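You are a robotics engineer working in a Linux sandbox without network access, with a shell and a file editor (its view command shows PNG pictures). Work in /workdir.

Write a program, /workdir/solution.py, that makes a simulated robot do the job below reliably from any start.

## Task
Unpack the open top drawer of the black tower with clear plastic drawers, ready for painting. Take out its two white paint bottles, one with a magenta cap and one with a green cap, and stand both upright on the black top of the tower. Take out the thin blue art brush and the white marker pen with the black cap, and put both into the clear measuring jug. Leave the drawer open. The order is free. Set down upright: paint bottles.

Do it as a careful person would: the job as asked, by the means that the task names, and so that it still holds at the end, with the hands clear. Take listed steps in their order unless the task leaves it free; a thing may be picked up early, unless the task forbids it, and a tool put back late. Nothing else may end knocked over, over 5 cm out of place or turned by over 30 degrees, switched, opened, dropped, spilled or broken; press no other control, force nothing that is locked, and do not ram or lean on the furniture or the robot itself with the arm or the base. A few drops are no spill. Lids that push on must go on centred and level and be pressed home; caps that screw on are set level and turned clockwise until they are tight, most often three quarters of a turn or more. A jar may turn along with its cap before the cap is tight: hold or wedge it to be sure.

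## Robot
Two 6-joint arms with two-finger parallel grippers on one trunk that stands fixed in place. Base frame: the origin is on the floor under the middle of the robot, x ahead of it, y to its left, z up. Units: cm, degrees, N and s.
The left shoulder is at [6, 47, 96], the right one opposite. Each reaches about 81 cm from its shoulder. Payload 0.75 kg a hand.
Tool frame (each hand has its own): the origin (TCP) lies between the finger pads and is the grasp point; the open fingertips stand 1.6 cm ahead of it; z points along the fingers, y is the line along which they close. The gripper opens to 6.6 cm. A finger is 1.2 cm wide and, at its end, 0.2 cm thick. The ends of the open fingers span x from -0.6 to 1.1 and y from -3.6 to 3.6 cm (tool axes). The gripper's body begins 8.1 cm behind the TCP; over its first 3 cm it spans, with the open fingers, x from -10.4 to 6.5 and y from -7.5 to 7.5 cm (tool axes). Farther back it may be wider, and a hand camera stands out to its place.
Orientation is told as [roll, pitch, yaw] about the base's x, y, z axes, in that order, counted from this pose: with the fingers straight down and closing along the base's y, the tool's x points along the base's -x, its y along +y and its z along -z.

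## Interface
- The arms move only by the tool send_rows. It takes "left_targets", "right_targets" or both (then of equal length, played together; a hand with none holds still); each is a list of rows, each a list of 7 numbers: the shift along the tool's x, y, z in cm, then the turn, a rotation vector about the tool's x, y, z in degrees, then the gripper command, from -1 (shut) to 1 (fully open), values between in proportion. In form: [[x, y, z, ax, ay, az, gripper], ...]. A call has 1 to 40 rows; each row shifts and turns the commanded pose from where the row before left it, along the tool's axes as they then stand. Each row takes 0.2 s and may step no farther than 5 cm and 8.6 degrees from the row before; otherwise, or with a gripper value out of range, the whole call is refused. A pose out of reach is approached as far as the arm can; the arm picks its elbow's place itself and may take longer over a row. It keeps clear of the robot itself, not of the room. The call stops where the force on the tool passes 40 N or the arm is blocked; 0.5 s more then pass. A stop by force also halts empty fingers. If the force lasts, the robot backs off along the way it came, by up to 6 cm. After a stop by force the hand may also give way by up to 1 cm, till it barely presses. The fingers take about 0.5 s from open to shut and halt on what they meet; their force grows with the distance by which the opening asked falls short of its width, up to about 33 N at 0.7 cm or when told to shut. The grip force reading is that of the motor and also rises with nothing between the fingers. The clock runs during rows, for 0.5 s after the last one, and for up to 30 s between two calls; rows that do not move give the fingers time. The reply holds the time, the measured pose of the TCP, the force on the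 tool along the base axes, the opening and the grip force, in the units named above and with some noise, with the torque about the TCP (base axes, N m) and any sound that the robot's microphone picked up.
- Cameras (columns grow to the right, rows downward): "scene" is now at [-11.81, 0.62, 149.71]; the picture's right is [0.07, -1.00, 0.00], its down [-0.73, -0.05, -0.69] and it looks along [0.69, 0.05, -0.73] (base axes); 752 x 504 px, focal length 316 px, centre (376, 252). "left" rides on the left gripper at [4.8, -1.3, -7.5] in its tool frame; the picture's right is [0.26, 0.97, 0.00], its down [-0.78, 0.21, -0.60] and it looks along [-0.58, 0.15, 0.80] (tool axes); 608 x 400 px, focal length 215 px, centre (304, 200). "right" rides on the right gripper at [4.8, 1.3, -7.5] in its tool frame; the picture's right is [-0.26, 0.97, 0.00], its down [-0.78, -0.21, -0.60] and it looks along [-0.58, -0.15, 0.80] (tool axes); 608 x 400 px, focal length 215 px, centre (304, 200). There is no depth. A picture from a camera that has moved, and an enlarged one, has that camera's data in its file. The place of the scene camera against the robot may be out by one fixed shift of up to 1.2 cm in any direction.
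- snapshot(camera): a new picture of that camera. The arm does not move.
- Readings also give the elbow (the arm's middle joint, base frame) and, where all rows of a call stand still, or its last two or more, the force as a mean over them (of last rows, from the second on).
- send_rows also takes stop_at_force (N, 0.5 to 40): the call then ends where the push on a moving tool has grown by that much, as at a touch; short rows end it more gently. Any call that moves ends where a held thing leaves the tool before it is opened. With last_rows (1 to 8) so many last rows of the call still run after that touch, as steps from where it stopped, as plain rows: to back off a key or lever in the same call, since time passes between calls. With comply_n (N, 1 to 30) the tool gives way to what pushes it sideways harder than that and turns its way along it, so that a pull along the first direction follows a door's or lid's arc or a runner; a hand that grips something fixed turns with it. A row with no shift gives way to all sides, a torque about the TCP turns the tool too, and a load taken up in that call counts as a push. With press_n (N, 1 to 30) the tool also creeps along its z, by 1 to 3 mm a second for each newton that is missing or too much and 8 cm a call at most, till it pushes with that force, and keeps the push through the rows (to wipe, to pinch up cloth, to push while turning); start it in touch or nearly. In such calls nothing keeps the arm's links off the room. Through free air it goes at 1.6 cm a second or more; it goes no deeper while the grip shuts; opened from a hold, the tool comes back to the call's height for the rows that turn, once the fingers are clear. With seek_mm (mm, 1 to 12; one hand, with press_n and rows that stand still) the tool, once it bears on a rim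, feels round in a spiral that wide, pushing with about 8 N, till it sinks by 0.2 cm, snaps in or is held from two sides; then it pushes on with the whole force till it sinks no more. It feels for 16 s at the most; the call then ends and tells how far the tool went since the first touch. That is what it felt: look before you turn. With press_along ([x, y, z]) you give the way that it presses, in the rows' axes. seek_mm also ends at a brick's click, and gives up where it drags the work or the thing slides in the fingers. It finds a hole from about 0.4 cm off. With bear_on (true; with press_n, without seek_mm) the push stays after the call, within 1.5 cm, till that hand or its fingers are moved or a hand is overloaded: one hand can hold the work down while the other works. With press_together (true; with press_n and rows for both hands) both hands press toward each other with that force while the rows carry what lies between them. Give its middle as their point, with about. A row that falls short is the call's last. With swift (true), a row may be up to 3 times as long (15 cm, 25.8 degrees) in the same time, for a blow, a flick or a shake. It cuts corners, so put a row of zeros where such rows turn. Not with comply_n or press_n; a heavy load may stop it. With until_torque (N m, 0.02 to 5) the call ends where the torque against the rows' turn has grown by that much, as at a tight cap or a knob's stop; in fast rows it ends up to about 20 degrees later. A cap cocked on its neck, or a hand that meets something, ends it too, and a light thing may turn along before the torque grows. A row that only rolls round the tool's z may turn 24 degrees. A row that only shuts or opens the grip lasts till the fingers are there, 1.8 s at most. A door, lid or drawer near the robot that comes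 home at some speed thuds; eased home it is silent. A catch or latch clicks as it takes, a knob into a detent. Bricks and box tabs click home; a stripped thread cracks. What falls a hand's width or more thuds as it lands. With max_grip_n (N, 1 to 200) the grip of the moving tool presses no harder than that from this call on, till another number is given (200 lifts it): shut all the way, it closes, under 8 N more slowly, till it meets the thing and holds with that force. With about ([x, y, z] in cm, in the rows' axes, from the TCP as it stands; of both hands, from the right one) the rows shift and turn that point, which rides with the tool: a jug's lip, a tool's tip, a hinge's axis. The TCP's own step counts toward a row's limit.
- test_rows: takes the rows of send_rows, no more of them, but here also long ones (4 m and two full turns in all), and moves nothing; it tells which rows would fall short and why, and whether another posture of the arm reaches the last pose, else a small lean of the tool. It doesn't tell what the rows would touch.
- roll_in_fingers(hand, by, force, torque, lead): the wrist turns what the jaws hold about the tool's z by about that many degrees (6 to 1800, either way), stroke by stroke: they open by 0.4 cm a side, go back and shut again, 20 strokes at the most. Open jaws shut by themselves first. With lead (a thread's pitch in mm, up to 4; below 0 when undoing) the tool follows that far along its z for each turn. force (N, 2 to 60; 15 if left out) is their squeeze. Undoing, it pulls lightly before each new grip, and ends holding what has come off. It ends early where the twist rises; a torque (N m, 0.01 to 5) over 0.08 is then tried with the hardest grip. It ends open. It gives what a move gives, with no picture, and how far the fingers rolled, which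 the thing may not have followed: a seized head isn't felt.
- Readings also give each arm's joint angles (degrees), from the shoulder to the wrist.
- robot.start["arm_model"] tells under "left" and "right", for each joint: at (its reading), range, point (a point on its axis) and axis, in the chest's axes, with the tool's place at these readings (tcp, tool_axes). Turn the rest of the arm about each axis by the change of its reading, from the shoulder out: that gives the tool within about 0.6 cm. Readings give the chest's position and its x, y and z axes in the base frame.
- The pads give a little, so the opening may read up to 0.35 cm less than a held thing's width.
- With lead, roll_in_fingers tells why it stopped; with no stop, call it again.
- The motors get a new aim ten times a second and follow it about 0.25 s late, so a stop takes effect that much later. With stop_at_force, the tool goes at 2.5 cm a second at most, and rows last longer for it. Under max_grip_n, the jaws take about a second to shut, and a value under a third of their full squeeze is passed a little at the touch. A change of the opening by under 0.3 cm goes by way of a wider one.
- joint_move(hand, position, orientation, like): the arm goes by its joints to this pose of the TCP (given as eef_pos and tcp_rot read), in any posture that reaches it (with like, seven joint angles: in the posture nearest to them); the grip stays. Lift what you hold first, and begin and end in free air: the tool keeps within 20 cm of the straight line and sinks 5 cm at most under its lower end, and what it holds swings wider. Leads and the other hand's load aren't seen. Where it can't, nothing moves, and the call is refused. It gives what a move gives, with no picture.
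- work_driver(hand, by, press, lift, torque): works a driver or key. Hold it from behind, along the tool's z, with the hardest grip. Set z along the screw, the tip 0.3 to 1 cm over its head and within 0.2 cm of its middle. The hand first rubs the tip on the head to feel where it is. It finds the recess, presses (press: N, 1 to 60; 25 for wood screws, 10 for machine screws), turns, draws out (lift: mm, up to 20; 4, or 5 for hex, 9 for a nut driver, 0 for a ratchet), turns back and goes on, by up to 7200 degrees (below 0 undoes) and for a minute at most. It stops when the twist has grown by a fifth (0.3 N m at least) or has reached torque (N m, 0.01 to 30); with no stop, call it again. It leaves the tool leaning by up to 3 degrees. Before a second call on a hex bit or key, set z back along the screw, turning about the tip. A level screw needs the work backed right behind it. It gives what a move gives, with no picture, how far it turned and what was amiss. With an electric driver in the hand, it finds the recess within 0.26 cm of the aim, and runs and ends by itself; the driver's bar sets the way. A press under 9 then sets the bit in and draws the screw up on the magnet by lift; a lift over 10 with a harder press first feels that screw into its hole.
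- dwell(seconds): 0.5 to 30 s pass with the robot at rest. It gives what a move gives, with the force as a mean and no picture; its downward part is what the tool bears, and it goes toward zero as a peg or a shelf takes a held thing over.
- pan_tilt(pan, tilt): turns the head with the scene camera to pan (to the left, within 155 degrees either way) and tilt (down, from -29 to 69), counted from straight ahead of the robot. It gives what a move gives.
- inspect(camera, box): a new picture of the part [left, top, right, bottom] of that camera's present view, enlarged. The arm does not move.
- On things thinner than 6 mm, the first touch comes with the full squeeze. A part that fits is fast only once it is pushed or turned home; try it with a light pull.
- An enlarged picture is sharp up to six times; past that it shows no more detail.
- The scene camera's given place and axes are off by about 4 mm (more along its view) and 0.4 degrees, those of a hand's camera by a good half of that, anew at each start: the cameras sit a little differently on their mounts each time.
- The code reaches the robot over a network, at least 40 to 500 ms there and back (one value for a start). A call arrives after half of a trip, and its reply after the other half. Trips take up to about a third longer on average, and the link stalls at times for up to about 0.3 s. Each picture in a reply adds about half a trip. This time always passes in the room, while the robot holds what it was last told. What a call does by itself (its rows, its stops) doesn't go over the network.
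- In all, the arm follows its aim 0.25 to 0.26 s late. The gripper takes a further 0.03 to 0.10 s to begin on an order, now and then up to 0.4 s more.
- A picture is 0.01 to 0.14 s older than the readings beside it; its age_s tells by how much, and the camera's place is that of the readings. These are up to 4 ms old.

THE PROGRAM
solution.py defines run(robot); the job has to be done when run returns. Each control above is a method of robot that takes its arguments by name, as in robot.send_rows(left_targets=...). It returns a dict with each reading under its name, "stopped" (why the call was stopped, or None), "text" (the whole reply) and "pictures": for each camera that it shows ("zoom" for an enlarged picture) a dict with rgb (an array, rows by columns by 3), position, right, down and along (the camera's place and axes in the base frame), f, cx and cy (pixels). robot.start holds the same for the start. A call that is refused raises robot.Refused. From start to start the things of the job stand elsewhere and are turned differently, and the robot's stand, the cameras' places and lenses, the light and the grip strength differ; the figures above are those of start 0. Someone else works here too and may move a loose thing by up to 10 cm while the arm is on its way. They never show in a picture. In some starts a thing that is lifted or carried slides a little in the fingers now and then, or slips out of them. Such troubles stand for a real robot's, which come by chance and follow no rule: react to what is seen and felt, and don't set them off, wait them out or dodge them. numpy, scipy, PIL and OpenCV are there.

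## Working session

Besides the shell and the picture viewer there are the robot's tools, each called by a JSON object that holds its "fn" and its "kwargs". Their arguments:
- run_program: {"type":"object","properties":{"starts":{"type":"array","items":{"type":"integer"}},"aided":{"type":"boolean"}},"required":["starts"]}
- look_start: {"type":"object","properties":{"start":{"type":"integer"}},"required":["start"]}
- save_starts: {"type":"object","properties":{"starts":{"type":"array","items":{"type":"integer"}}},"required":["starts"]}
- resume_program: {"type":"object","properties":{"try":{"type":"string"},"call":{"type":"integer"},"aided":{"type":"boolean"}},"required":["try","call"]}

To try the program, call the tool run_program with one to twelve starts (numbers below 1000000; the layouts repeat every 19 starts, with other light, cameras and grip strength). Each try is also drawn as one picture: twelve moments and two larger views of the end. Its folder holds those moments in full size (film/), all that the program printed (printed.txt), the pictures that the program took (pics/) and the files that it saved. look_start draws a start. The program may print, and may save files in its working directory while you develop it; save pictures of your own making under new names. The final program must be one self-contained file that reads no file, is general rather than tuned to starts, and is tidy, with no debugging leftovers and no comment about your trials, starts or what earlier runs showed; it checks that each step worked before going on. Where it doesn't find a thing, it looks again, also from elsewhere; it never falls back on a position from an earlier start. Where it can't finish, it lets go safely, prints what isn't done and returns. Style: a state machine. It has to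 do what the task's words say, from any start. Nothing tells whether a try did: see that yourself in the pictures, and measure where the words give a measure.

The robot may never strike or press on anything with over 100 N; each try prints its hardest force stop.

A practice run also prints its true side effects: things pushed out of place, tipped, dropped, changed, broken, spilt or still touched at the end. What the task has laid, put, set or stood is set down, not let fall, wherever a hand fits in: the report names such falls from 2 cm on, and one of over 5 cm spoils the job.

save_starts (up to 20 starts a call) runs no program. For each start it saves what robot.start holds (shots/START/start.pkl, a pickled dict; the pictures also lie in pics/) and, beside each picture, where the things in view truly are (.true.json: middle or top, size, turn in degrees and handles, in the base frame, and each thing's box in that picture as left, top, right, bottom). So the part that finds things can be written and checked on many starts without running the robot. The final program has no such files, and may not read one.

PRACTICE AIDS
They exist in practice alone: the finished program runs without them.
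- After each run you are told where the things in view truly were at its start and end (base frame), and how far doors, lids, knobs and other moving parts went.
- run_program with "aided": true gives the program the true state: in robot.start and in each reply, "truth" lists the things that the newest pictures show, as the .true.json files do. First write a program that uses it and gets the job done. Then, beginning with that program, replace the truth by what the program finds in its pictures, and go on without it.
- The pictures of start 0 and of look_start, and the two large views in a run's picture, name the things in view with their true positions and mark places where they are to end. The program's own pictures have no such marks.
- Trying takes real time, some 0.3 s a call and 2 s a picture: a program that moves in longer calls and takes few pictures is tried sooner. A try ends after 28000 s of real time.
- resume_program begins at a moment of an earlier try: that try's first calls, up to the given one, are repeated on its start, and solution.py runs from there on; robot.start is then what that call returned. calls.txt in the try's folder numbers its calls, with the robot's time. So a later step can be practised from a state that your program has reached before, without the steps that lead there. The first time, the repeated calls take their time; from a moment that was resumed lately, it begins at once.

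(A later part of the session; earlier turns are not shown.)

```bash
cd /workdir; cat src/b_plan.py
```

```text
# ---------------------------------------------------------------- what is in the way

def box_distance(points, low, high):
    low, high = np.array(low, np.float32), np.array(high, np.float32)
    d = [np.maximum(low[i] - points[..., i], points[..., i] - high[i]) for i in range(len(low))]
    return np.sqrt(sum(np.maximum(x, 0) ** 2 for x in d)) + np.minimum(np.maximum.reduce(d), 0)


def line_distance(points, a, b):
    a, d = np.asarray(a, np.float32), np.subtract(b, a, dtype=np.float32)
    p = [points[..., i] - a[i] for i in range(len(a))]
    t = np.clip(sum(x * y for x, y in zip(p, d)) / (d @ d), 0, 1)
    return np.sqrt(sum((x - t * y) ** 2 for x, y in zip(p, d)))


class World:
    """The tower, the robot's own stand, the cups, the jug and the things as they were last seen."""

    def __init__(self, arm, front):
        self.arm, self.front = arm, front
        self.things, self.cups, self.jug, self.handles = {}, [], None, ()

    def in_drawer(self, points):
        return box_distance(points, (self.front - DRAWER_LENGTH, -DRAWER_HALF), (self.front, DRAWER_HALF))

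    def on_top(self, points):
        return box_distance(points, (-TOP_HALF, -TOP_HALF), (TOP_HALF, TOP_HALF))

    def distance(self, points, without=None):
        points = points.astype(np.float32)
        height = points[..., 2]
        d = [height - FLOOR_Z,
             np.hypot(self.in_drawer(points), np.maximum(height - RIM_Z, 0)) - 0.2,
             box_distance(points, (-TOP_HALF, -TOP_HALF, TOP_UNDER), (TOP_HALF, TOP_HALF, TOP_Z)),
             box_distance(points, (self.front, -9, 80), (self.front + 3, 9, RIM_Z)),
             box_distance(points, (-99, -99, 0), (24, -32, 199)),        # furniture beside the tower
             points[..., 0] + TOP_HALF,                                  # the wall behind it
             box_distance(apply(inv(self.arm.base).astype(np.float32), points), (-40, -61, 0), (19, 61, 84))]

        def section(foot):
            return vec(np.hypot(points[..., 0] - foot[0], points[..., 1] - foot[1]), height - TOP_Z)

        d += [box_distance(section(cup), (-9, 0), (CUP_RIM, CUP_HEIGHT)) - 1 for cup in self.cups]
        if self.jug is not None:
            d.append(line_distance(section(self.jug), (JUG_FOOT, 0), (JUG_RIM, JUG_HEIGHT)) - 0.2)
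            for way in self.handles:
                bar = self.jug + polar(JUG_HANDLE - 0.3, way, 12.5)
                d.append(line_distance(points, bar, bar - 9 * UP) - 1.2)
                d.append(line_distance(points, bar, self.jug + polar(JUG_RIM + 1, way, 12.5)) - 1.1)
                d.append(line_distance(points, self.jug + polar(-5.6, way, 13), self.jug + polar(-6.6, way, 14)) - 0.6)
        for thing in self.things.values():
            if thing.kind is not without:
                harmless = not thing.kind.bottle and abs(thing.axis[2]) < 0.1
                d.append(self.thing_distance(points, thing) + (0.7 if harmless else 0))
        return np.minimum.reduce(d)

    def hulls(self, without, vessels):
        """Balls round the other bottles, which hide what lies behind them, and round the jug and the cups."""
        hulls = [thing.balls() for kind, thing in self.things.items() if kind.bottle and kind is not without]
        sizes = [(cup, CUP_FOOT, CUP_RIM, CUP_HEIGHT) for cup in self.cups]
        sizes.append((self.jug, JUG_FOOT, JUG_RIM, JUG_HEIGHT))
        ways = np.arange(0, 360, 30)
        return hulls + [np.c_[foot + np.vstack([polar(low, ways), polar(high, ways, height)]), np.full(24, 0.3)]
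                        for foot, low, high, height in sizes if vessels and foot is not None]

    @staticmethod
    def thing_distance(points, thing):
        return np.minimum.reduce([line_distance(points, thing.at(a), thing.at(b)) - r for a, b, r in thing.kind.hull])

    def clearance(self, q, gap, load=None, without=None, ground=None):
        """How far forearm, palm, fingers and load are from all else; fingers and load may touch the ground."""
        elbow, tool = self.arm.links(q)
        parts = [(elbow, FOREARM_BALLS, False), (tool, PALM, False), (tool, finger_balls(gap), True)]
        if load is not None:
            parts.append((tool, load, True))
        centres, radii = [], []
        for pose, balls, may_touch in parts:
            points = apply(pose, balls[..., :3])
            if may_touch and ground is not None:
                points[..., 2] = np.maximum(points[..., 2], ground + balls[..., 3] + 3)
            centres.append(points)
            radii.append(np.broadcast_to(balls[..., 3], points.shape[:-1]))
        room = self.distance(np.concatenate(centres, -2), without) - np.concatenate(radii, -1)
        each = np.minimum.reduceat(room, np.cumsum([0] + [r.shape[-1] for r in radii[:-1]]), -1)
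        return -0.7 * np.logaddexp.reduce(-each / 0.7, -1)


def risk(clearance):
    return 12 * np.exp(-np.maximum(clearance, -3) / 0.7)


def strain(q):
    """The cost of a nearly straight elbow, of the wrist over the shoulder, and of a joint near its end."""
    shoulder, dip = np.radians(q[..., 1]), np.radians(q[..., 1] + q[..., 2] - 90)
    out = UPPER_ARM[0] * np.cos(shoulder) + UPPER_ARM[2] * np.sin(shoulder) + FOREARM * np.cos(dip)
    slack = np.maximum(np.minimum(q - JOINT_LOW, JOINT_HIGH - q).min(-1), 0)
    near_end = 1.5 * np.exp(-slack / 5) + 10 * np.exp(-slack / 1.1)
    return 3 * np.exp((44 - q[..., 2]) / 9) + 30 * np.exp(-out / 4) + near_end


# ---------------------------------------------------------------- ways through the free space

JOINT_LEVER = np.array([0.9, 0.8, 0.6, 0.22, 0.35, 0.2])      # cm of motion for a degree


def between(a, b, step=1.0):
    return np.linspace(a, b, int(norm((b - a) * JOINT_LEVER) / step) + 2)


def even(path, count):
    way = np.r_[0, np.cumsum(norm(np.diff(path, axis=0) * JOINT_LEVER) + 1e-6)]
    return np.stack([np.interp(np.linspace(0, way[-1], count), way, joint) for joint in path.T], 1)


def plan_path(world, start, goal, gap, held=None, size=900):
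    """Joint readings from start to goal that keep clear of everything, or None."""
    arm = world.arm
    load = held and held.balls()

    def clearance(q):
        return world.clearance(q, gap, load, held and held.kind)

    def toll(q):
        cost = 1 + 4 * risk(clearance(q)) + strain(q) + 3 * np.maximum(14 - q[..., 4], 0)
        if held is not None:
            tool = arm.tool(q)
            middle = apply(tool, held.middle())
            beside = np.minimum(world.in_drawer(middle), np.maximum(world.on_top(middle), middle[..., 0] - 22))
            cost += 0.4 * np.clip(beside + 6, 0, 12) + 0.1 * np.maximum(middle[..., 2] - 98, 0)
            if held.kind.bottle:
                cost += 25 * (1 - tool[..., 2, :3] @ held.axis)
        return cost

    def cost(paths):
        tolls = toll(paths)
        return (norm(np.diff(paths, axis=-2) * JOINT_LEVER) * (tolls[..., 1:] + tolls[..., :-1]) / 2).sum(-1)

    n = 5 * size
    base = start + np.clip(RNG.uniform(-0.6, 1.6, (n, 1)), 0, 1) * (goal - start)
    noise = (RNG.normal(size=(n, 6)) * [6, 6, 8, 16, 16, 16] + [2, 0, 16, 0, 0, 0]) * RNG.uniform(0.05, 1.2, (n, 1))
    nodes = arm.solve(shift(noise[:, :3]) @ arm.tool(base) @ twist(noise * [0, 0, 0, 1, 1, 1]))
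    nodes = nodes[np.isfinite(nodes[:, 0])]
    nodes = np.vstack([start, goal, nodes[clearance(nodes) > 0.5][:size]])
    tolls = np.minimum(toll(nodes), 25)
    length, j = cKDTree(nodes * JOINT_LEVER).query(nodes * JOINT_LEVER, min(len(nodes), 22))
    pairs = {tuple(sorted(p)) for p in zip(np.repeat(np.arange(len(nodes)), j.shape[1] - 1), j[:, 1:].ravel())}
    i, j = np.array(sorted(pairs | {(0, 1)})).T
    weight = norm((nodes[i] - nodes[j]) * JOINT_LEVER) * (tolls[i] + tolls[j]) / 2 + 1e-3
    index, tested = {pair: k for k, pair in enumerate(zip(i, j))}, np.zeros(len(i), bool)
    for _ in range(400):
        before = dijkstra(csr_matrix((weight, (i, j)), (len(nodes),) * 2), False, 1, True)[1]
        route = [0]
        while route[-1] != 1:
            route.append(before[route[-1]])
        edges = [k for k in (index[tuple(sorted(p))] for p in zip(route, route[1:])) if not tested[k]]
        if not edges:
            break
        edges = np.array(edges)
        count = int(norm((nodes[i[edges]] - nodes[j[edges]]) * JOINT_LEVER).max() / 1.5) + 3
        weight[edges] = cost(np.linspace(nodes[i[edges]], nodes[j[edges]], count, axis=1)) + 1e-3
        tested[edges] = True

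    count = int(np.clip(norm(np.diff(nodes[route], axis=0) * JOINT_LEVER).sum() / 1.8, 6, 70))
    path, t = even(nodes[route], count), np.linspace(0, 1, count)
    for _ in range(45):
        middle, width = RNG.uniform(0, 1), RNG.uniform(0.12, 0.5)
        first, last = np.searchsorted(t, [max(middle - width, 0), min(middle + width, 1)])
        piece = path[first:last + 1]
        if len(piece) > 2:
            bump = np.sin(np.linspace(0, np.pi, len(piece)))[:, None]
            straight = np.linspace(piece[0], piece[-1], len(piece))
            options = piece + bump * RNG.normal(size=(16, 1, 6)) / JOINT_LEVER * RNG.uniform(0.1, 1.2, (16, 1, 1))
            options[:3] = piece + np.reshape([0, 0.25, 0.7], (3, 1, 1)) * (straight - piece)
            options[3:, 1:-1] = np.clip(options[3:, 1:-1], JOINT_LOW, JOINT_HIGH)
            path[first:last + 1] = options[cost(options).argmin()]
            path = even(path, count)
    least = min(0.5, clearance(np.array([start, goal])).min() - 0.3)
    return path if clearance(even(path, 3 * count)).min() > least else None


# ---------------------------------------------------------------- where to take hold and to let go

def backed(tool, distance):
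    """The tool drawn back, partly along its own axis and partly upward."""
    return shift(np.asarray(distance)[..., None] * unit(0.5 * UP - tool[..., :3, 2])) @ tool


def rate(world, tools, gap, load=None, without=None, ground=None):
    """The risk of each row of poses (infinite where one is out of reach)."""
    q = world.arm.solve(tools)
    ok = np.isfinite(q).all((1, 2)) & (np.abs(np.diff(q, axis=1)).max((1, 2), initial=0) < 50)
    cost = np.full(len(tools), np.inf)
    if ok.any():
        gap = np.broadcast_to(gap, len(tools))[ok, None]
        load = load if load is None or load.ndim == 2 else load[ok, None]
        room = world.clearance(q[ok], gap, load, without, ground).min(1)
        cost[ok] = risk(room) + strain(q[ok]).max(1)
    return cost


def effort(world, tools, start):
    return 0.012 * np.nan_to_num(norm((world.arm.solve(tools) - start) * JOINT_LEVER))


def evolve(cost_of, low, high, size, rounds=7):
    """For each row of limits, the cheapest parameters that random trials find, and their cost."""
    low, high = (x[:, None].astype(float) for x in np.broadcast_arrays(np.atleast_2d(low), high))
    trials = RNG.uniform(low, high, (len(low), size, low.shape[2]))
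    points, costs, rows = trials[:, :0], np.zeros((len(low), 0)), np.arange(len(low))[:, None]
    for k in range(rounds):
        points = np.hstack([points, trials])
        costs = np.hstack([costs, cost_of(trials.reshape(-1, low.shape[2])).reshape(len(low), -1)])
        best = np.argsort(costs, 1)[:, :max(2, size // 25 >> k)]
        points, costs = points[rows, best], costs[rows, best]
        trials = points[:, RNG.integers(best.shape[1], size=size // 4)]
        trials = np.clip(trials + RNG.normal(size=trials.shape) * (high - low) * 0.13 * 0.72 ** k, low, high)
    return points[:, 0], costs[:, 0]


class Choice:
    """Grasps of a thing and places to let go of it, as functions of rows of parameters.

    A grasp: side of the camera, place along the thing, angle to its axis, end that goes down,
    turn about its axis, room between the fingers, swing of a lying stick as the fingers close.
    A put: two for the place, heading of the hand, two for the lean, height over the floor of the jug.
    """
    BACK = np.array([0, 3.0, 6.5])
    FREE = (0, -1, 1.2, -1), (1, 1, 3.4, 1)
    PUT_LOW, PUT_HIGH = np.array([-1, -1, -70, -1, -1, 0]), np.array([1, 1, 70, 1, 1, 3])

    def __init__(self, world, kind, spots):
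        self.world, self.kind, self.spots = world, kind, spots

    def squared(self, thing, p):
        """Foot and axis of the thing, and the place that is held, once the fingers have closed on it."""
        kind = self.kind
        s = np.where((p[:, 3] > 0.5) & (not kind.bottle), kind.length - p[:, 1], p[:, 1])
        axis = turn(Z, kind.swing * p[:, 6])[:, :3, :3] @ thing.axis
        return thing.at(s) - s[:, None] * axis, axis, thing.at(s)

    def grasps(self, thing, p):
        kind, upright = self.kind, thing.upright()
        other_end, (_, axis, centre) = (p[:, 3] > 0.5) & (not kind.bottle), self.squared(thing, p)
        along = np.where(other_end[:, None], -axis, axis)
        spin, swing = p[:, 4] * (180 if upright else kind.spin), kind.swing * p[:, 6]
        tool = frame(centre, -along, (0, 1, 0) if upright else np.cross(along, UP)) @ turn(Z, spin)
        tool = tool @ turn(Y, p[:, 2]) @ turn(Z, 180 * p[:, 0])
        gap = np.minimum(kind.width(p[:, 1]) + p[:, 5] + np.abs(swing) / 30, OPENING)
        cost = 2.5 * np.exp(-(p[:, 5] - 1) / 0.6) + (swing / 10) ** 2
        if not upright:
            tips = apply(tool, np.array([[x, 0, 1.6] for x in (-0.2, 0.5)]))[..., 2].min(1)
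            tips -= kind.bottle * gap / 2 * np.abs(tool[:, 2, 1])
            sunk = np.maximum(thing.ground() + 0.1 - tips, 0) / np.maximum(-tool[:, 2, 2], 0.3)
            tool = tool @ shift(vec(0, 0, -sunk))
            cost += np.where(tool[:, 2, 2] > -0.55, np.inf, 0) + kind.bottle * 8 * sunk ** 4
            cost += (spin / 8) ** 2 + 2.5 * other_end if kind is BRUSH else 2.2 * p[:, 4] ** 2
        return tool, gap, cost

    def held(self, thing, p):
        """Foot and axis of the thing in the tool's frame."""
        back, (foot, axis, _) = inv(self.grasps(thing, p)[0]), self.squared(thing, p)
        return apply(back, foot[:, None])[:, 0], (back[:, :3, :3] @ axis[..., None])[..., 0]

    def crowding(self, balls):
        """The risk that these balls come down on another thing."""
        return sum(risk((self.world.thing_distance(balls[..., :3], other) - balls[..., 3]).min(-1))
                   for other in self.world.things.values() if other.kind is not self.kind)

    def grasp_cost(self, thing, p, motion=np.eye(4)):
        """With motion, for the thing as it will lie in the drawer after that."""
        world, (tool, gap, cost) = self.world, self.grasps(thing, p)
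        cost += risk((world.thing_distance(apply(tool, PALM[:, :3]), thing) - PALM[:, 3]).min(1))
        tool, ground = motion @ tool, thing.ground() if motion.ndim == 2 else FLOOR_Z
        if not thing.upright():
            swung = moved_balls(motion, thing_balls(self.kind, *self.squared(thing, p)[:2]))
            walls = 30 * ramp(world.in_drawer(swung[..., :3]).max(1) + 1, 3)
            cost += np.abs(self.kind.swing * p[:, 6]) / 45 * (walls + self.crowding(swung))
            cost += 0.5 * self.crowding(moved_balls(tool, finger_balls(gap)))
        poses = np.concatenate([shift(3 * UP) @ tool[:, None], backed(tool[:, None], self.BACK)], 1)
        return cost + rate(world, poses, gap, None, self.kind, ground)

    def puts(self, foot, axis, p):
        """The thing's foot and axis are given in the tool's frame."""
        world, kind = self.world, self.kind
        if kind.bottle:
            place, along = vec(16 * p[:, 0], 16 * p[:, 1], TOP_Z), UP
            cost = self.spots(place)
        else:
            other_end = (norm(foot) < kind.length / 2)[..., None]
            foot, axis = np.where(other_end, foot + kind.length * axis, foot), np.where(other_end, -axis, axis)
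            place = world.jug + vec(3.3 * p[:, 0], 3.3 * p[:, 1], JUG_FLOOR + 0.4 + p[:, 5])
            along = unit(vec(0.6 * p[:, 3], 0.6 * p[:, 4], 1))
            topples = 1 - np.exp(-(norm(along[:, :2]) / 0.18) ** 2)       # a marker left standing is in the brush's way
            cost = 0.7 * p[:, 5] + 0.5 * p[:, 5] ** 2 + 5 * (1 - topples) * (kind is MARKER)
        outward = unit((place - world.arm.origin()) * [1, 1, 0])
        return frame(place, along, outward) @ turn(Z, p[:, 2]) @ inv(frame(foot, axis, UP)), cost

    def put_cost(self, foot, axis, p):
        tool, cost = self.puts(foot, axis, p)
        s = -(foot * axis).sum(-1)
        load, gap = thing_balls(self.kind, foot, axis), self.kind.width(s)
        cost += 2.2 * np.maximum(10 - s, 0) * (self.kind is BRUSH)       # its thin end gives a poor hold
        cost += rate(self.world, shift(vec(0, 0, [0, 3.5])) @ tool[:, None], gap, load, self.kind, TOP_Z)
        return cost + rate(self.world, backed(tool[:, None], self.BACK[::2]), gap + 1.6, None, self.kind, TOP_Z)

    def best_put(self, held, start):
        def cost_of(p):
            tools = self.puts(held.foot, held.axis, p)[0]
            return self.put_cost(held.foot, held.axis, p) + effort(self.world, tools, start)

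        p, cost = evolve(cost_of, self.PUT_LOW, self.PUT_HIGH, 1600, 9)
        return p[0], cost[0]

    def ways(self, thing):
        """Limits of the parameters for each way to hold the thing; a lying bottle is held by its middle."""
        places = (6.0, 8.0) if self.kind.bottle and not thing.upright() else self.kind.grip
        ways = [(side, s, angle) for side in (0, 1) for s in places for angle in self.kind.angles]
        return [np.hstack([ways, np.tile(x, (len(ways), 1))]) for x in self.FREE]

    def later_costs(self, thing, p):
        """The cost of the best put that each of these grasps allows."""
        foot, axis = self.held(thing, p)

        def put_cost(trials):
            each = len(trials) // len(p)
            return self.put_cost(np.repeat(foot, each, 0), np.repeat(axis, each, 0), trials)

        return evolve(put_cost, np.tile(self.PUT_LOW, (len(p), 1)), self.PUT_HIGH, 240)[1]

    def best_grasp(self, thing):
        """Parameters of the grasp that serves best for both taking and putting, and its cost."""
        p, cost = evolve(lambda p: self.grasp_cost(thing, p), *self.ways(thing), 160, 7)
        good = np.argsort(cost)[:14]
        p, cost = p[good], cost[good] + self.later_costs(thing, p[good])
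        return p[cost.argmin()], cost.min()

    def best_detour(self, thing):
        """A first grasp, the motion that lays the thing where a good grasp can follow, and the whole cost."""
        spans = [((2.5, 45), (9.5, 135)), ((13.6, 25), (14.4, 115))]
        spans = spans if self.kind.bottle else [((0.25 * self.kind.length, 50), (0.85 * self.kind.length, 90))]
        limits = [[(side, *span[end], *self.FREE[end]) for side in (0, 1) for span in spans] for end in (0, 1)]
        first, cost = evolve(lambda p: self.grasp_cost(thing, p), *limits, 1200)
        first, cost = first[[cost.argmin()]], cost.min()
        tool, gap, _ = (x[0] for x in self.grasps(thing, first))
        held = Thing(self.kind, *(x[0] for x in self.held(thing, first)))
        thing, load = held.moved(tool), held.balls()
        low, high = self.ways(thing)
        later = self.later_costs(thing, (low + high) / 2)
        good = np.argsort(later)[:14]

        def motion(p):
            return shift(vec(p[:, 7], p[:, 8], FLOOR_Z + self.kind.rest)) @ turn(Z, p[:, 9]) @ shift(-thing.middle())

        def second_cost(p):
            laid = motion(p) @ tool
            return (self.grasp_cost(thing, p, motion(p)) + np.abs(p[:, 9]) / 90
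                    + self.crowding(moved_balls(laid, load + [0, 0, 0, 1]))
                    + rate(self.world, laid[:, None], gap, load, self.kind, FLOOR_Z)
                    + rate(self.world, backed(laid[:, None], self.BACK), gap, None, self.kind, FLOOR_Z))

        low = np.hstack([low[good], np.tile((20, -13, -150), (len(good), 1))])
        high = np.hstack([high[good], np.tile((42, 13, 150), (len(good), 1))])
        p, rest = evolve(second_cost, low, high, 900)
        best = (rest + later[good]).argmin()
        return first[0], motion(p)[best], cost + rest[best] + later[good][best]


RIM_GAP = 4.4


def best_rim_grasp(world, start, pull):
    """The tool astride a side wall of the drawer, where closing the fingers does not move it along."""
    def tools(p):
        place = vec(p[:, 2], DRAWER_HALF * p[:, 0], RIM_Z - 0.8)
        return frame(place, -UP, (0, 1, 0)) @ turn(Y, p[:, 3]) @ turn(Z, 180 * p[:, 1])

    def cost_of(p):
        tool = tools(p)[:, None]
        poses = np.hstack([backed(tool, Choice.BACK), backed(shift([pull, 0, 0]) @ tool, Choice.BACK)])
        return rate(world, poses, RIM_GAP) + effort(world, tool[:, 0], start) + (p[:, 3] / 40) ** 2

    limits = [[(wall, side, along, lean) for wall in (-1, 1) for side in (0, 1)]
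              for along, lean in ((TOP_HALF + 5, -55), (world.front - 6, 55))]
    p, cost = evolve(cost_of, *limits, 200)
    return tools(p)[cost.argmin()], cost.min()


SIGHTS = np.array([(x, y, z) for xs, step, z in (((13, 21, 29, 37, 45), 8, FLOOR_Z), ((29, 37, 45), 16, FLOOR_Z + 15),
                                                 ((-8, 0, 8, 16), 16, TOP_Z), ((8, 16), 16, TOP_Z + 14))
                   for x in xs for y in range(-16, 17, step)])


def best_outlook(world, lens, scene, start, used):
    """Joint readings from which both cameras see into the drawer and onto the top, unlike those already used."""
    arm, points = world.arm, SIGHTS
    middle = points.mean(0)

    def tools(p):
        camera = frame(p[:, :3], unit(middle - p[:, :3]), (0, 1, 0)) @ turn(Z, p[:, 3]) @ turn(X, -p[:, 4])
        return camera @ inv(lens.pose)

    def cost_of(p):
        eye, tool = p[:, None, :3], tools(p)
        seen = lens.sample(lens.open, lens.project(apply(inv(tool), points))) > 0
        passing = eye + (points - eye) * ((TOP_Z - eye[..., 2:]) / (points[:, 2:] - eye[..., 2:]))
        seen &= (points[:, 2] >= TOP_Z) | (world.on_top(passing) > 0)
        q = np.nan_to_num(arm.solve(tool))
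        balls = np.hstack([apply(arm.links(q)[0], FOREARM_BALLS[:, :3]), apply(tool, PALM[::2, :3])]) - scene.eye
        covered = (unit(balls) @ unit(points - scene.eye).T > np.cos(6 / norm(balls))[..., None]).any(1)
        cost = 30 * (1 - seen.mean(1)) + 30 * covered.mean(1) + 0.06 * norm(p[:, :3] - middle)
        cost += rate(world, tool[:, None], OPENING) + effort(world, tool, start)
        cost += 0.3 * np.maximum(105 - tool[:, 2, 3], 0)
        for other in used:
            apart, rolled = norm((tool - arm.tool(other))[:, :3, 3]), q[:, 5] - other[5]
            cost += 8 * np.exp(-(apart / 13) ** 2) + 8 * np.exp(-(rolled / 70) ** 2)
        return cost

    p = evolve(cost_of, (15, -25, 100, -180, 10), (65, 40, 140, 180, 30), 3000)[0]
    return arm.solve(tools(p)[0])
```

```bash
cd /workdir; cat src/c_view.py
```

```text
# ---------------------------------------------------------------- pictures, and the tower in them

def camera_pose(picture):
    pose = shift(picture["position"])
    u, _, vt = np.linalg.svd(np.transpose([picture["right"], picture["down"], picture["along"]]))
    pose[:3, :3] = u @ vt
    return pose


class View:
    """A picture and the pose of its camera."""

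    def __init__(self, picture, pose, gains=1.0):
        self.pose, self.gains, self.fit = pose, gains, 0.0
        self.rgb = np.ascontiguousarray(picture["rgb"], np.uint8)
        self.f, self.centre = picture["f"], np.array([picture["cx"], picture["cy"]]) - 0.5
        self.open, self.ends = np.ones(self.rgb.shape[:2], np.uint8), self.find_segments()
        self.log = np.log(cv2.GaussianBlur((self.rgb * gains).astype(np.float32), (0, 0), 0.7) + 12)

    @property
    def eye(self):
        return self.pose[:3, 3]

    def project(self, points):
        pose = self.pose.astype(points.dtype)
        local = (points - pose[:3, 3]) @ pose[:3, :3]
        return local[..., :2] / np.maximum(local[..., 2:], 0.01) * self.f + self.centre.astype(points.dtype)

    def rays(self, pixels):
        """In the camera's own frame."""
        return unit(vec(*np.moveaxis((pixels - self.centre) / self.f, -1, 0), 1))

    def sample(self, image, pixels):
        flat = np.clip(pixels.reshape(-1, 2), -9, 9999).astype(np.float32)
        grid = np.resize(flat, (len(flat) // 1024 + 1, 1024, 2))
        values = cv2.remap(image, grid, None, cv2.INTER_LINEAR, borderValue=0)
        return values.reshape(-1, *image.shape[2:])[:len(flat)].reshape(pixels.shape[:-1] + image.shape[2:])

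    def hide(self, balls):
        """Mark what lies behind the hull of these balls as not seen."""
        ring = polar(1, np.arange(0, 360, 30)) @ self.pose[:3, :3].T
        points = (balls[:, None, :3] + balls[:, None, 3:] * ring).reshape(-1, 3)
        points = points[(points - self.eye) @ self.pose[:3, 2] > 0.2]
        if len(points) > 2:
            cv2.fillConvexPoly(self.open, cv2.convexHull(self.project(points).astype(np.int32)), 0)

    def without(self, hulls):
        other = copy(self)
        other.open = self.open.copy()
        for balls in hulls:
            other.hide(balls)
        return other

    def hide_fingers(self, tool, gap):
        for side in (-1, 1):
            balls = np.vstack([FINGER, [2.1, 1.7, -5.9, 1.2], [1.2, 2.4, -7.4, 1.3]])
            self.hide(moved_balls(tool, (balls + [0, gap / 2, 0, 0]) * [1, side, 1, 1]))

    def hide_arm(self, elbow, tool, gap):
        self.hide_fingers(tool, gap)
        for pose, balls in ((tool, PALM[:10]), (tool, PALM[10:14]), (tool, PALM[14:]), (elbow, FOREARM_BALLS)):
            self.hide(moved_balls(pose, balls))

    def segments(self):
        """End points of the straight edges in the picture."""
        return self.ends[self.sample(self.open, self.ends.mean(1)) > 0]

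    def find_segments(self):
        lab = cv2.cvtColor(cv2.GaussianBlur(self.rgb, (0, 0), 0.7).astype(np.float32) / 255, cv2.COLOR_RGB2Lab)
        finder = cv2.createLineSegmentDetector(cv2.LSD_REFINE_STD, 0.8, 0.6, 1.2)
        found = [finder.detect(np.clip(c, 0, 255).astype(np.uint8))[0] for c in (lab[..., 0] * 3, lab[..., 2] * 5 + 90)]
        ends = np.concatenate([np.zeros((0, 2, 2))] + [x.reshape(-1, 2, 2) for x in found if x is not None])
        return ends[norm(ends[:, 0] - ends[:, 1]) > 14]


def tower_edges(eye, front):
    """The straight edges of the tower that show from eye."""
    h, w, edges = TOP_HALF, DRAWER_HALF, []
    for way in (0, 90, 180, 270):
        out, side = polar(h, way), polar(h, way + 90)
        near = eye @ out > h * h
        for z in [TOP_UNDER] * int(near) + [TOP_Z] * int(near == (eye[2] < TOP_Z)):
            edges.append((out - side + z * UP, out + side + z * UP))
    for z in (RIM_Z, FLOOR_Z - 0.3):
        edges += [((front, -w, z), (front, w, z))] + [((h, y, z), (front, y, z)) for y in (-w, w)]
    edges += [((front, y, FLOOR_Z), (front, y, RIM_Z)) for y in (-w, w)]
    edges += [((h - 0.3, y, 2), (h - 0.3, y, 65)) for y in (-w, w)]
    edges += [((h - 0.3, -w, z), (h - 0.3, w, z)) for z in (64.9, 43.0, 21.2)]
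    return np.array(edges, float)


def fit_edges(view, ends, front, doubt, tries=5):
    """The twist of the camera that best lays the tower's edges on the segments with these ends.

    Returns a score, the twist, and what the picture tells about it (an information matrix).
    """
    edges, rays = tower_edges(view.eye, front), view.rays(ends)
    corners = apply(inv(view.pose), edges)
    a, b = unit(corners[:, 0]), unit(corners[:, 1])
    normal = unit(np.cross(a, b))
    far = norm(np.cross(corners[:, 0], unit(corners[:, 1] - corners[:, 0])))
    gate = 3 * np.sqrt(np.trace(doubt[3:, 3:]) / 3 + np.trace(doubt[:3, :3]) / 3 * (57.3 / far) ** 2) + 0.8
    slack, middle = np.radians(np.minimum(gate, 12)), rays.mean(1)
    i, j = np.nonzero((np.abs(rays @ normal.T).max(1) < slack)
                      & (middle @ np.cross(normal, a).T > -slack / 2) & (middle @ np.cross(b, normal).T > -slack / 2)
                      & (np.abs(unit(np.cross(rays[:, 0], rays[:, 1])) @ normal.T) > np.cos(slack + 0.08)))
    if not len(i):
        return 0.0, np.zeros(6), np.zeros((6, 6))
    length, member = norm(rays[i, 0] - rays[i, 1]) * view.f / 25, np.eye(len(edges))[j]
    fine = np.hypot(40 / view.f, 57.3 * 0.16 / far[j])

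    def misses(x):
        c = apply(inv(twist(x)), corners)
        return np.degrees(np.einsum("kij,kj->ki", rays[i], unit(np.cross(c[:, 0], c[:, 1]))[j]))

    def support(miss, width):
        return np.exp(-(np.abs(miss).max(-1) / width) ** 2 / 2) * length

    start, prior = misses(np.zeros(6)), np.linalg.inv(doubt)
    slope = np.stack([misses(step) - start for step in 0.01 * np.eye(6)], -1) / 0.01
    guesses = RNG.multivariate_normal(np.zeros(6), 1.5 * doubt, 1000 * tries)
    guesses[0] = 0
    near = support(start + (guesses @ slope.reshape(-1, 6).T).reshape(len(guesses), -1, 2), 2.5 * fine)
    merit = np.sqrt(near @ member).sum(1) - 0.25 * ((guesses @ prior) * guesses).sum(1)
    fits = []
    for x in guesses[np.argsort(-merit)[:3 * tries:2]]:
        for width in (3, 2.4, 1.8, 1.4, 1.1, 1, 1):
            miss = misses(x)
            weight = support(miss, width * fine)
            total = weight @ member
            weight = weight / (1 + total[j]) / (width * fine) ** 2
            info = np.einsum("k,kia,kib->ab", weight, slope, slope)
            x = x - np.linalg.solve(info + prior, np.einsum("k,kia,ki->a", weight, slope, miss) + prior @ x)
        fits.append((np.sqrt(total).sum() - 0.25 * x @ prior @ x, x, info))
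    return max(fits, key=lambda fit: fit[0])


def tower_guesses(view, count):
    """Unlike poses of the tower at which the picture shows a dark square with the drawer's rim before it."""
    x, y = np.mgrid[-50:51, -50:51]

    def line(across, at, along, low, high):
        return np.maximum(1 - np.abs(across - at), 0) * ((along >= low) & (along <= high)) / (high - low)

    h, w = TOP_HALF, DRAWER_HALF
    kernels = (line(x, h, y, -h, h) - line(x, -h, y, -h, h), line(y, h, x, -h, h) - line(y, -h, x, -h, h),
               0.5 * line(x, OPEN_FRONT, y, -w, w), 0.5 * sum(line(y, k * w, x, h, OPEN_FRONT) for k in (-1, 1)))
    grid, peaks, guesses = vec(*np.mgrid[-120:121, -120:121], TOP_Z - 0.7), [], []
    for yaw in range(0, 90, 2):
        pose = shift([60, 0, 0]) @ turn(Z, yaw)
        shade = view.sample(view.log.mean(2), view.project(apply(pose, grid)))
        shade[shade < 2.4] = np.nan
        for quarter in range(4):
            slopes = np.nan_to_num(np.gradient(np.rot90(shade, -quarter)))
            maps = [np.clip(s / 0.1, -1, 1) for s in slopes] + [np.minimum(np.abs(s) / 0.03, 1) for s in slopes]
            merit = sum(cv2.filter2D(m, -1, k, borderType=cv2.BORDER_CONSTANT) for m, k in zip(maps, kernels))
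            tops = np.where(merit >= cv2.dilate(merit, np.ones((5, 5), np.uint8)), merit, 0).ravel()
            for i in np.argsort(-tops)[:5]:
                peaks.append((tops[i], pose @ turn(Z, 90 * quarter) @ shift(grid.reshape(-1, 3)[i] * [1, 1, 0])))
    corners = np.array([[-h, -h, 0], [OPEN_FRONT, h, 0]])
    for _, tower in sorted(peaks, key=lambda peak: -peak[0]):
        if len(guesses) < count and all(norm(apply(tower - other, corners)).max() > 4 for other in guesses):
            guesses.append(tower)
    return guesses


def find_tower(picture):
    """A score, and the pose of the robot's base in the tower's frame as this scene picture shows it."""
    camera = camera_pose(picture)
    view = View(picture, camera)
    ends = view.segments()

    def best_fit(towers):
        fits = []
        for tower in towers:
            view.pose = inv(tower) @ camera
            score, x, _ = fit_edges(view, ends, OPEN_FRONT, view_doubt(view, [1.2, 1.2, 0.6, 0.5, 0.5, 2]), 2)
            fits.append((score, view.pose @ twist(x) @ inv(camera)))
        return max(fits, key=lambda fit: fit[0])

    score, base = best_fit(tower_guesses(view, 30))
    for way in ([0, 1, 0], [1, 0, 0]):       # the tower has many parallel edges, so a fit may be off along one way
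        score, base = best_fit(inv(base) @ shift(np.outer(np.arange(-15, 16, 3), way)))
    return score, base


def view_doubt(view, spread):
    """The doubt in the camera's twist, when the tower may be shifted and turned by so much."""
    middle = inv(view.pose) @ shift(TOP_Z * UP)
    slope = untwist(middle @ twist(0.01 * np.diag(spread)) @ inv(middle)) / 0.01
    return slope.T @ slope


def calibrate(arm, view, q, mount, front):
    """Learn the arm's errors from a picture of its hand camera. Returns how well the tower fits the picture."""
    view.pose = arm.tool(q) @ mount
    slope = np.array([untwist(inv(view.pose) @ arm.links(q, arm.errors + step)[1] @ mount)
                      for step in 0.01 * np.eye(18)]).T / 0.01
    doubt = slope @ arm.doubt @ slope.T
    score, x, info = fit_edges(view, view.segments(), front, doubt)
    gain = arm.doubt @ slope.T @ np.linalg.inv(doubt)
    arm.errors = arm.errors + gain @ x
    arm.doubt = arm.doubt - gain @ (doubt - np.linalg.inv(np.linalg.inv(doubt) + info)) @ gain.T
    view.pose = arm.tool(q) @ mount
    return score


def white_balance(view):
    """Gains that take out the camera's colour cast, as the nearly black top shows it."""
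    pixels = view.project(vec(*np.mgrid[-17:17:0.5, -17:17:0.5], TOP_Z).reshape(-1, 3))
    colours = view.sample(view.rgb, pixels)[view.sample(view.open, pixels) > 0]
    if len(colours) < 500:
        return view.gains
    top = colours[light(colours) <= np.median(light(colours))].mean(0) / TOP_TINT + 1
    return np.clip(top.mean() / top, 0.8, 1.25)


def find_front(view, front):
    """Roughly how far the drawer stands out, if the view shows it better than this figure."""
    ends = view.segments()
    fronts = front + np.r_[0, -3:3.1:0.5]
    scores = [fit_edges(view, ends, x, 1e-4 * np.eye(6), 1)[0] for x in fronts]
    return fronts[np.argmax(scores)] if max(scores) > scores[0] + 1 else front


def drawer_travel(first, view, front):
    """How far the edges of the drawer's front have moved since the first view, or None if they don't show."""
    t, step, half, reach = np.linspace(-1, 1, 60), 0.05, 24, 100
    edges = [vec(front, (DRAWER_HALF - 1) * t, z) for z in (RIM_Z, FLOOR_Z - 0.3)]
    edges += [vec(front, y, (RIM_Z + FLOOR_Z) / 2 + 9 * t) for y in (-DRAWER_HALF, DRAWER_HALF)]
    slopes, seen = [], True
    for picture, count in ((first, half), (view, half + reach)):
        pixels = picture.project(np.array(edges)[:, :, None] + vec(step * np.arange(-count, count + 1), 0, 0))
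        slopes.append(np.gradient(picture.sample(picture.log, pixels), axis=2))
        seen = seen & picture.sample(picture.open, pixels).all(-1)
    before, now = ((slope * seen[..., None, None]).sum(1) for slope in slopes)
    match = np.array([unit(before.ravel()) @ unit(now[:, k:k + 2 * half + 1].ravel()) for k in range(2 * reach + 1)])
    return step * (match.argmax() - reach) if match.max() > 0.35 else None
```

```bash
cd /workdir; cat src/d_find.py
```

```text
# ---------------------------------------------------------------- the things in the pictures

def light(c):
    return c.mean(-1)


def magenta(c):
    return np.maximum(np.minimum(c[..., 0] - c[..., 1], 1.5 * (c[..., 2] - c[..., 1])), 0)


def green(c):
    return np.maximum(c[..., 1] - c[..., 0] - 1.5 * np.maximum(c[..., 2] - c[..., 1], 0) - 0.1, 0)


def blue(c):
    return c[..., 2] - 0.6 * c[..., 0] - 0.4 * c[..., 1]


def grey(c):
    return 1 - ramp(np.abs(c[..., 0] - c[..., 2]) + np.abs(c[..., 0] - c[..., 1]) - 0.25, 0.3)


# How well the colours (log RGB) just inside and just outside an outline fit a part of a thing.
def differs(inside, outside):
    return ramp(norm(inside - outside) - 0.03, 0.3)


def is_lighter(inside, outside):
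    step = light(inside) - light(outside)
    return np.maximum(ramp(step, 0.3), 0.6 * ramp(-step, 0.15)) * grey(inside)


def is_white(inside, outside):
    return differs(inside, outside) * grey(inside) * (1 - ramp(light(outside) - light(inside) - 0.2, 0.4))


def is_black(inside, outside):
    return ramp(light(outside) - light(inside) - 0.03, 0.45) * grey(inside)


def blueness(inside, outside):
    """A thin thing takes on some of the colour of a warm background."""
    return blue(inside) - 0.5 * np.minimum(blue(outside), 0)


def is_blue(inside, outside):
    step = 0.7 * (light(outside) - light(inside)) + blue(inside) - blue(outside)
    return ramp(step, 0.5) * ramp(blueness(inside, outside) - 0.07, 0.13)


def is_not_blue(inside, outside):
    return differs(inside, outside) * (1 - ramp(blueness(inside, outside) - 0.16, 0.2))


def lenient(look):
    return lambda inside, outside: 0.2 + 0.8 * look(inside, outside)


def veiled(look):
    return lambda inside, outside: look(inside + 0.8 * (inside - outside), outside)


def is_tinted(tint):
    return lambda inside, outside: ramp(tint(inside) - tint(outside), 0.6) ** 0.7


# Pairs of points (inside, outside), each as (along the axis, sideways, over the end's edge).
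# They come two by two, on the left and on the right of the thing.
def sides(places, radii, step):
    return [[(s, k * max(r - step, 0), 0), (s, k * (r + step), 0)]
            for s, r in np.broadcast(places, radii) for k in (-1, 1)]


def end(s, way, radius, step, angles=(0,)):
    return [[(s + k * way * step, *polar(way * (radius + k * step), 90 + side * a)[:2]) for k in (-1, 1)]
            for a in angles for side in (-1, 1)]


def lengthwise(*places):
    return [[(inside, 0, 0), (outside, 0, 0)] for inside, outside in places]


def bottle_outline(tint):
    return ((is_tinted(tint), 0.55, sides((13.7, 14.3, 14.9), 1.55, 0.3) + end(15.2, 1, 1.5, 0.25, (15, 50))),
            (lenient(is_white), 0.25, sides((6, 7.4, 8.8, 10.2), 2.6, 0.3)),
            (lenient(differs), 0.2, sides((1, 2.6, 4.2), 2.6, 0.3) + end(0.1, -1, 2.5, 0.3, (15, 45))))


def vessel_outline(foot, rim, height):
    places = np.linspace(1, height - 1.5, 9)
    return ((is_lighter, 0.5, sides(places, np.interp(places, (0, height), (foot, rim)), 0.24)),
            (is_lighter, 0.4, end(0, -1, foot, 0.2, range(7, 76, 13))),
            (differs, 0.1, end(height, 1, rim, 0.2, range(7, 76, 13))))


BRUSH_PLACES = np.arange(1, 16, 1.45)
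OUTLINES = {
    MAGENTA: bottle_outline(magenta),
    GREEN: bottle_outline(green),
    MARKER: ((is_black, 0.5, sides((9.7, 10.6, 11.5, 12.3), 1.0, 0.33) + end(12.9, 1, 0.9, 0.3)),
             (is_white, 0.35, sides((0.6, 1.8, 3, 6.9, 8), 0.9, 0.28) + end(0, -1, 0.85, 0.3)),
             (is_black, 0.15, lengthwise((9.8, 8), (11.8, 2.6), (11, 1), (10.4, 7.2)))),
    BRUSH: ((is_blue, 0.7, sides(BRUSH_PLACES, np.interp(BRUSH_PLACES, (0, 11), (0.17, 0.42)), 0.3)
             + lengthwise((15.6, 17.2), (0.8, -0.8))),
            (is_not_blue, 0.3, sides((17.2, 18.4, 19.9, 20.9), 0.3, 0.3))),
}
JUG_OUTLINE, CUP_OUTLINE = vessel_outline(JUG_FOOT, JUG_RIM, JUG_HEIGHT), vessel_outline(CUP_FOOT, CUP_RIM, CUP_HEIGHT)
HANDLE_OUTLINE = ((is_lighter, 1.0, sides(np.arange(3.6, 12.5, 0.8), 0.8, 0.28)),)


def likeness(outline, view, foot, axis, hidden=0.2):
    """From 0 to 1, how well the view shows a thing with this outline at each of these places."""
    pairs = np.concatenate([part[2] for part in outline])
    ray = unit(foot + pairs[:, 0, 0].mean() * axis - view.eye)
    side = unit(np.cross(axis, ray))
    over = np.cross(side, axis) * -np.sign((ray * axis).sum(-1, keepdims=True))
    axes = np.stack(np.broadcast_arrays(axis, side, over), 1).astype(np.float32)
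    closer = 1 - np.clip(7 * norm(foot + pairs[:, 0, 0].mean() * axis - view.eye).mean() / view.f, 0.4, 1)
    pairs = pairs + closer * (pairs.mean(1, keepdims=True) - pairs) * [0, 1, 1]
    points = foot[:, None].astype(np.float32) + pairs.reshape(-1, 3).astype(np.float32) @ axes
    pixels = view.project(points)
    colours = view.sample(view.log, pixels).reshape(len(foot), -1, 2, 3)
    seen = view.sample(view.open, pixels).reshape(len(foot), -1, 2).all(-1) & (colours[..., 0] > 2.48).all(-1)
    end_on = (unit(points[:, ::2] - view.eye.astype(np.float32)) @ axes[:, 0, :, None])[..., 0]
    if pairs[..., 1].max() < 1.5:       # a thin thing shows nothing end on
        seen &= np.abs(end_on) < 0.92
    else:                               # a thick one hides its own cap
        seen &= (end_on < 0.85) | (pairs[:, 0, 0] < 12.5)
    score, first = 1.0, 0
    for look, weight, part in outline:
        some, first = slice(first, first + len(part)), first + len(part)
        fit = np.where(seen[:, some], look(colours[:, some, 0], colours[:, some, 1]), hidden)
        both = np.minimum(fit[:, ::2], fit[:, 1::2])
        score = score * (0.7 * both.mean(1) + 0.3 * fit.mean(1) + 0.01) ** weight
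    return score


def search(outline, views, place_of, seeds, steps, penalty=lambda p: 0, hidden=0.2, either=0.6):
    """The best (score, foot, axis) near the seeds, which place_of turns into feet and axes.

    hidden is the score of what is not in view; either, how far one view alone is enough.
    """
    def score_of(p):
        scores = np.array([likeness(outline, view, *place_of(p), hidden) for view in views])
        return either * scores.max(0) + (1 - either) * scores.mean(0) - penalty(p)

    if not len(seeds):
        return 0.0, None, None
    points, scores = seeds, np.concatenate([score_of(p) for p in np.array_split(seeds, len(seeds) // 4000 + 1)])
    for k in range(7):
        best = np.argsort(-scores)[:max(40 >> k, 5)]
        trials = points[RNG.choice(best, 400)] + RNG.normal(size=(400, len(steps))) * steps * 0.72 ** k
        points, scores = np.vstack([points[best], trials]), np.r_[scores[best], score_of(trials)]
    near = (scores >= scores.max() - 0.015) & (np.abs(points - points[scores.argmax()]) < 3 * steps).all(1)
    foot, axis = place_of(points[near].mean(0)[None])
    return scores.max(), foot[0], np.broadcast_to(axis, (1, 3))[0]


def search_near(outline, views, place_of, steps, loose):
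    """The parameters are mostly within a few steps of zero; loose is the chance for each of being far off."""
    def penalty(p):
        return 0.035 * np.log1p((p / steps) ** 2 / 12).sum(1)

    near, far = RNG.normal(size=(2, 8000, len(steps))) * RNG.uniform(0, 2.5, (2, 8000, 1))
    far = 0.3 * far + RNG.uniform(-16, 16, far.shape) * (RNG.uniform(size=far.shape) < loose)
    return search(outline, views, place_of, np.vstack([near[:4000], far]) * steps, steps, penalty, 0.45, 0)


def find_upright(outline, views, ground, outside, doubt=lambda p: 0):
    """outside tells how far a place lies beyond where the thing can stand."""
    grid = vec(*np.mgrid[-20:50:0.4, -20:20:0.4]).reshape(-1, 2)
    return search(outline, views, lambda p: (vec(*p.T, ground), UP), grid[outside(grid) < 0], np.array([0.3, 0.3]),
                  lambda p: ramp(outside(p), 2) + doubt(p))


def find_lying(kind, views, ground, outside):
    """Seeds are laid along each straight edge in the pictures."""
    height, seeds = ground + kind.rest, [np.zeros((0, 3))]
    for view in views:
        rays = view.rays(view.segments()) @ view.pose[:3, :3].T
        rays = rays[((height - view.eye[2]) * rays[..., 2] > 0).all(1)]
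        ends = view.eye[:2] + rays[..., :2] * (height - view.eye[2]) / rays[..., 2:]
        for a, b in ends[outside(ends.mean(1)) < 0]:
            yaw, side, s = (x.ravel() for x in np.meshgrid(
                np.degrees(np.arctan2(*(b - a)[::-1])) + [0, 180], [-1, 0, 1], np.arange(-0.4, 0.41, 0.08)))
            middle = np.r_[(a + b) / 2, 0] + polar(s * kind.length, yaw) + polar(side * kind.rest, yaw + 90)
            seeds.append(vec(middle[:, 0], middle[:, 1], yaw))
    seeds = np.concatenate(seeds)

    def place_of(p):
        return vec(p[:, 0], p[:, 1], height) - polar(kind.length / 2, p[:, 2]), polar(1, p[:, 2])

    def penalty(p):
        half = polar(kind.length / 2 if ground == FLOOR_Z else 1, p[:, 2])[:, :2]
        return ramp(np.maximum(outside(p[:, :2] + half), outside(p[:, :2] - half)) - 0.5, 2)

    return search(OUTLINES[kind], views, place_of, seeds[penalty(seeds) < 0.5], np.array([0.35, 0.35, 2.5]), penalty)


def find_near(thing, view):
    """The thing, shifted and turned a little; the view tells little about a shift along its ray."""
    axes = frame(np.zeros(3), unit(thing.middle() - view.eye), thing.axis)

    def place_of(p):
        axis = turn(Z, p[:, 3])[:, :3, :3] @ thing.axis
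        return thing.middle() + apply(axes, p[:, :3]) - thing.kind.length / 2 * axis, axis

    return search_near(OUTLINES[thing.kind], [view], place_of, np.array([0.4, 0.25, 0.1, 2.0]), 0.25)


def find_held(held, tool, views):
    """The held thing, slid and swung between the pads."""
    pinch = held.at(-held.foot @ held.axis)

    def place_of(p):
        pose = tool @ shift(pinch) @ twist(p) @ shift(-pinch)
        return apply(pose, held.foot), pose[:, :3, :3] @ held.axis

    steps = np.array([0.3, 0.1, 0.3, 0.8, 3.5, 0.8])
    return search_near(OUTLINES[held.kind], views, place_of, steps, [0.5, 0.06, 0.5, 0.06, 0.5, 0.06])


def find_in_jug(kind, views, jug):
    """A stick that stands or leans in the jug, either end down."""
    def within(p, radius):
        return p * np.minimum(radius / np.maximum(norm(p), 0.1), 1)[:, None]

    def place_of(p):
        low, high = within(p[:, :2], JUG_FOOT - 0.6), within(p[:, 2:4], JUG_RIM - 0.7)
        rise = np.minimum(np.sqrt(kind.length ** 2 - norm(high - low) ** 2), JUG_HEIGHT - JUG_FLOOR)
        low, axis, other_end = vec(*low.T, JUG_FLOOR + 0.3), unit(vec(*(high - low).T, rise)), p[:, 4:] > 0
        return jug + np.where(other_end, low + kind.length * axis, low), np.where(other_end, -axis, axis)

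    outline = [(veiled(look), weight, pairs) for look, weight, pairs in OUTLINES[kind]]
    seeds = RNG.uniform(-5, 5, (20000, 5))
    return search(outline, views, place_of, seeds, np.array([0.6, 0.6, 0.6, 0.6, 0.01]), either=0.2)


def free_top(edge, others, apart):
    """How far a place is too near the edge of the top, or too near one of these others."""
    return lambda p: np.max([np.abs(p).max(-1) - TOP_HALF + edge] + [apart - norm(p - x[:2]) for x in others], 0)


def find_jug(views, last, bottles):
    """Score, foot, and the ways in which the handle may point. Away from its last place it must show more plainly."""
    score, foot, _ = find_upright(JUG_OUTLINE, views, TOP_Z, free_top(3, bottles, 6),
                                  lambda p: 0 if last is None else 0.11 * ramp(norm(p - last[:2]) - 1.2, 1.5))
    ways = np.arange(0, 360, 2)
    fit = np.mean([likeness(HANDLE_OUTLINE, view, foot + polar(JUG_HANDLE, ways), UP) for view in views], 0)
    fit, least, handles = fit.copy(), fit.max() - 0.08, []
    while fit.max() > least and len(handles) < 3:
        handles.append(ways[fit.argmax()])
        fit[np.abs((ways - handles[-1] + 180) % 360 - 180) < 20] = -1
    return score, foot, handles


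def find_cups(views, jug):
    cups = []
    while len(cups) < 4:
        score, foot, _ = find_upright(CUP_OUTLINE, views, TOP_Z, free_top(1, cups + [jug], 7.5))
        if score < 0.5:
            break
        cups.append(foot)
    return cups


def bare_top(views):
    """On a grid of 0.5 cm, the distance from whatever is not seen to be the bare black top."""
    grid = vec(*np.mgrid[-19:19.1:0.5, -19:19.1:0.5], TOP_Z)
    bare = np.zeros(grid.shape[:2], bool)
    for view in views:
        pixels = view.project(grid)
        shade, seen = light(view.sample(view.log, pixels)), view.sample(view.open, pixels) > 0
        if seen.mean() > 0.2:
            bare |= seen & (shade < np.percentile(shade[seen], 25) + 0.35)
    bare = cv2.morphologyEx(bare.astype(np.uint8), cv2.MORPH_CLOSE, np.ones((5, 5), np.uint8))
    return 0.5 * cv2.distanceTransform(bare, cv2.DIST_L2, 5)
```

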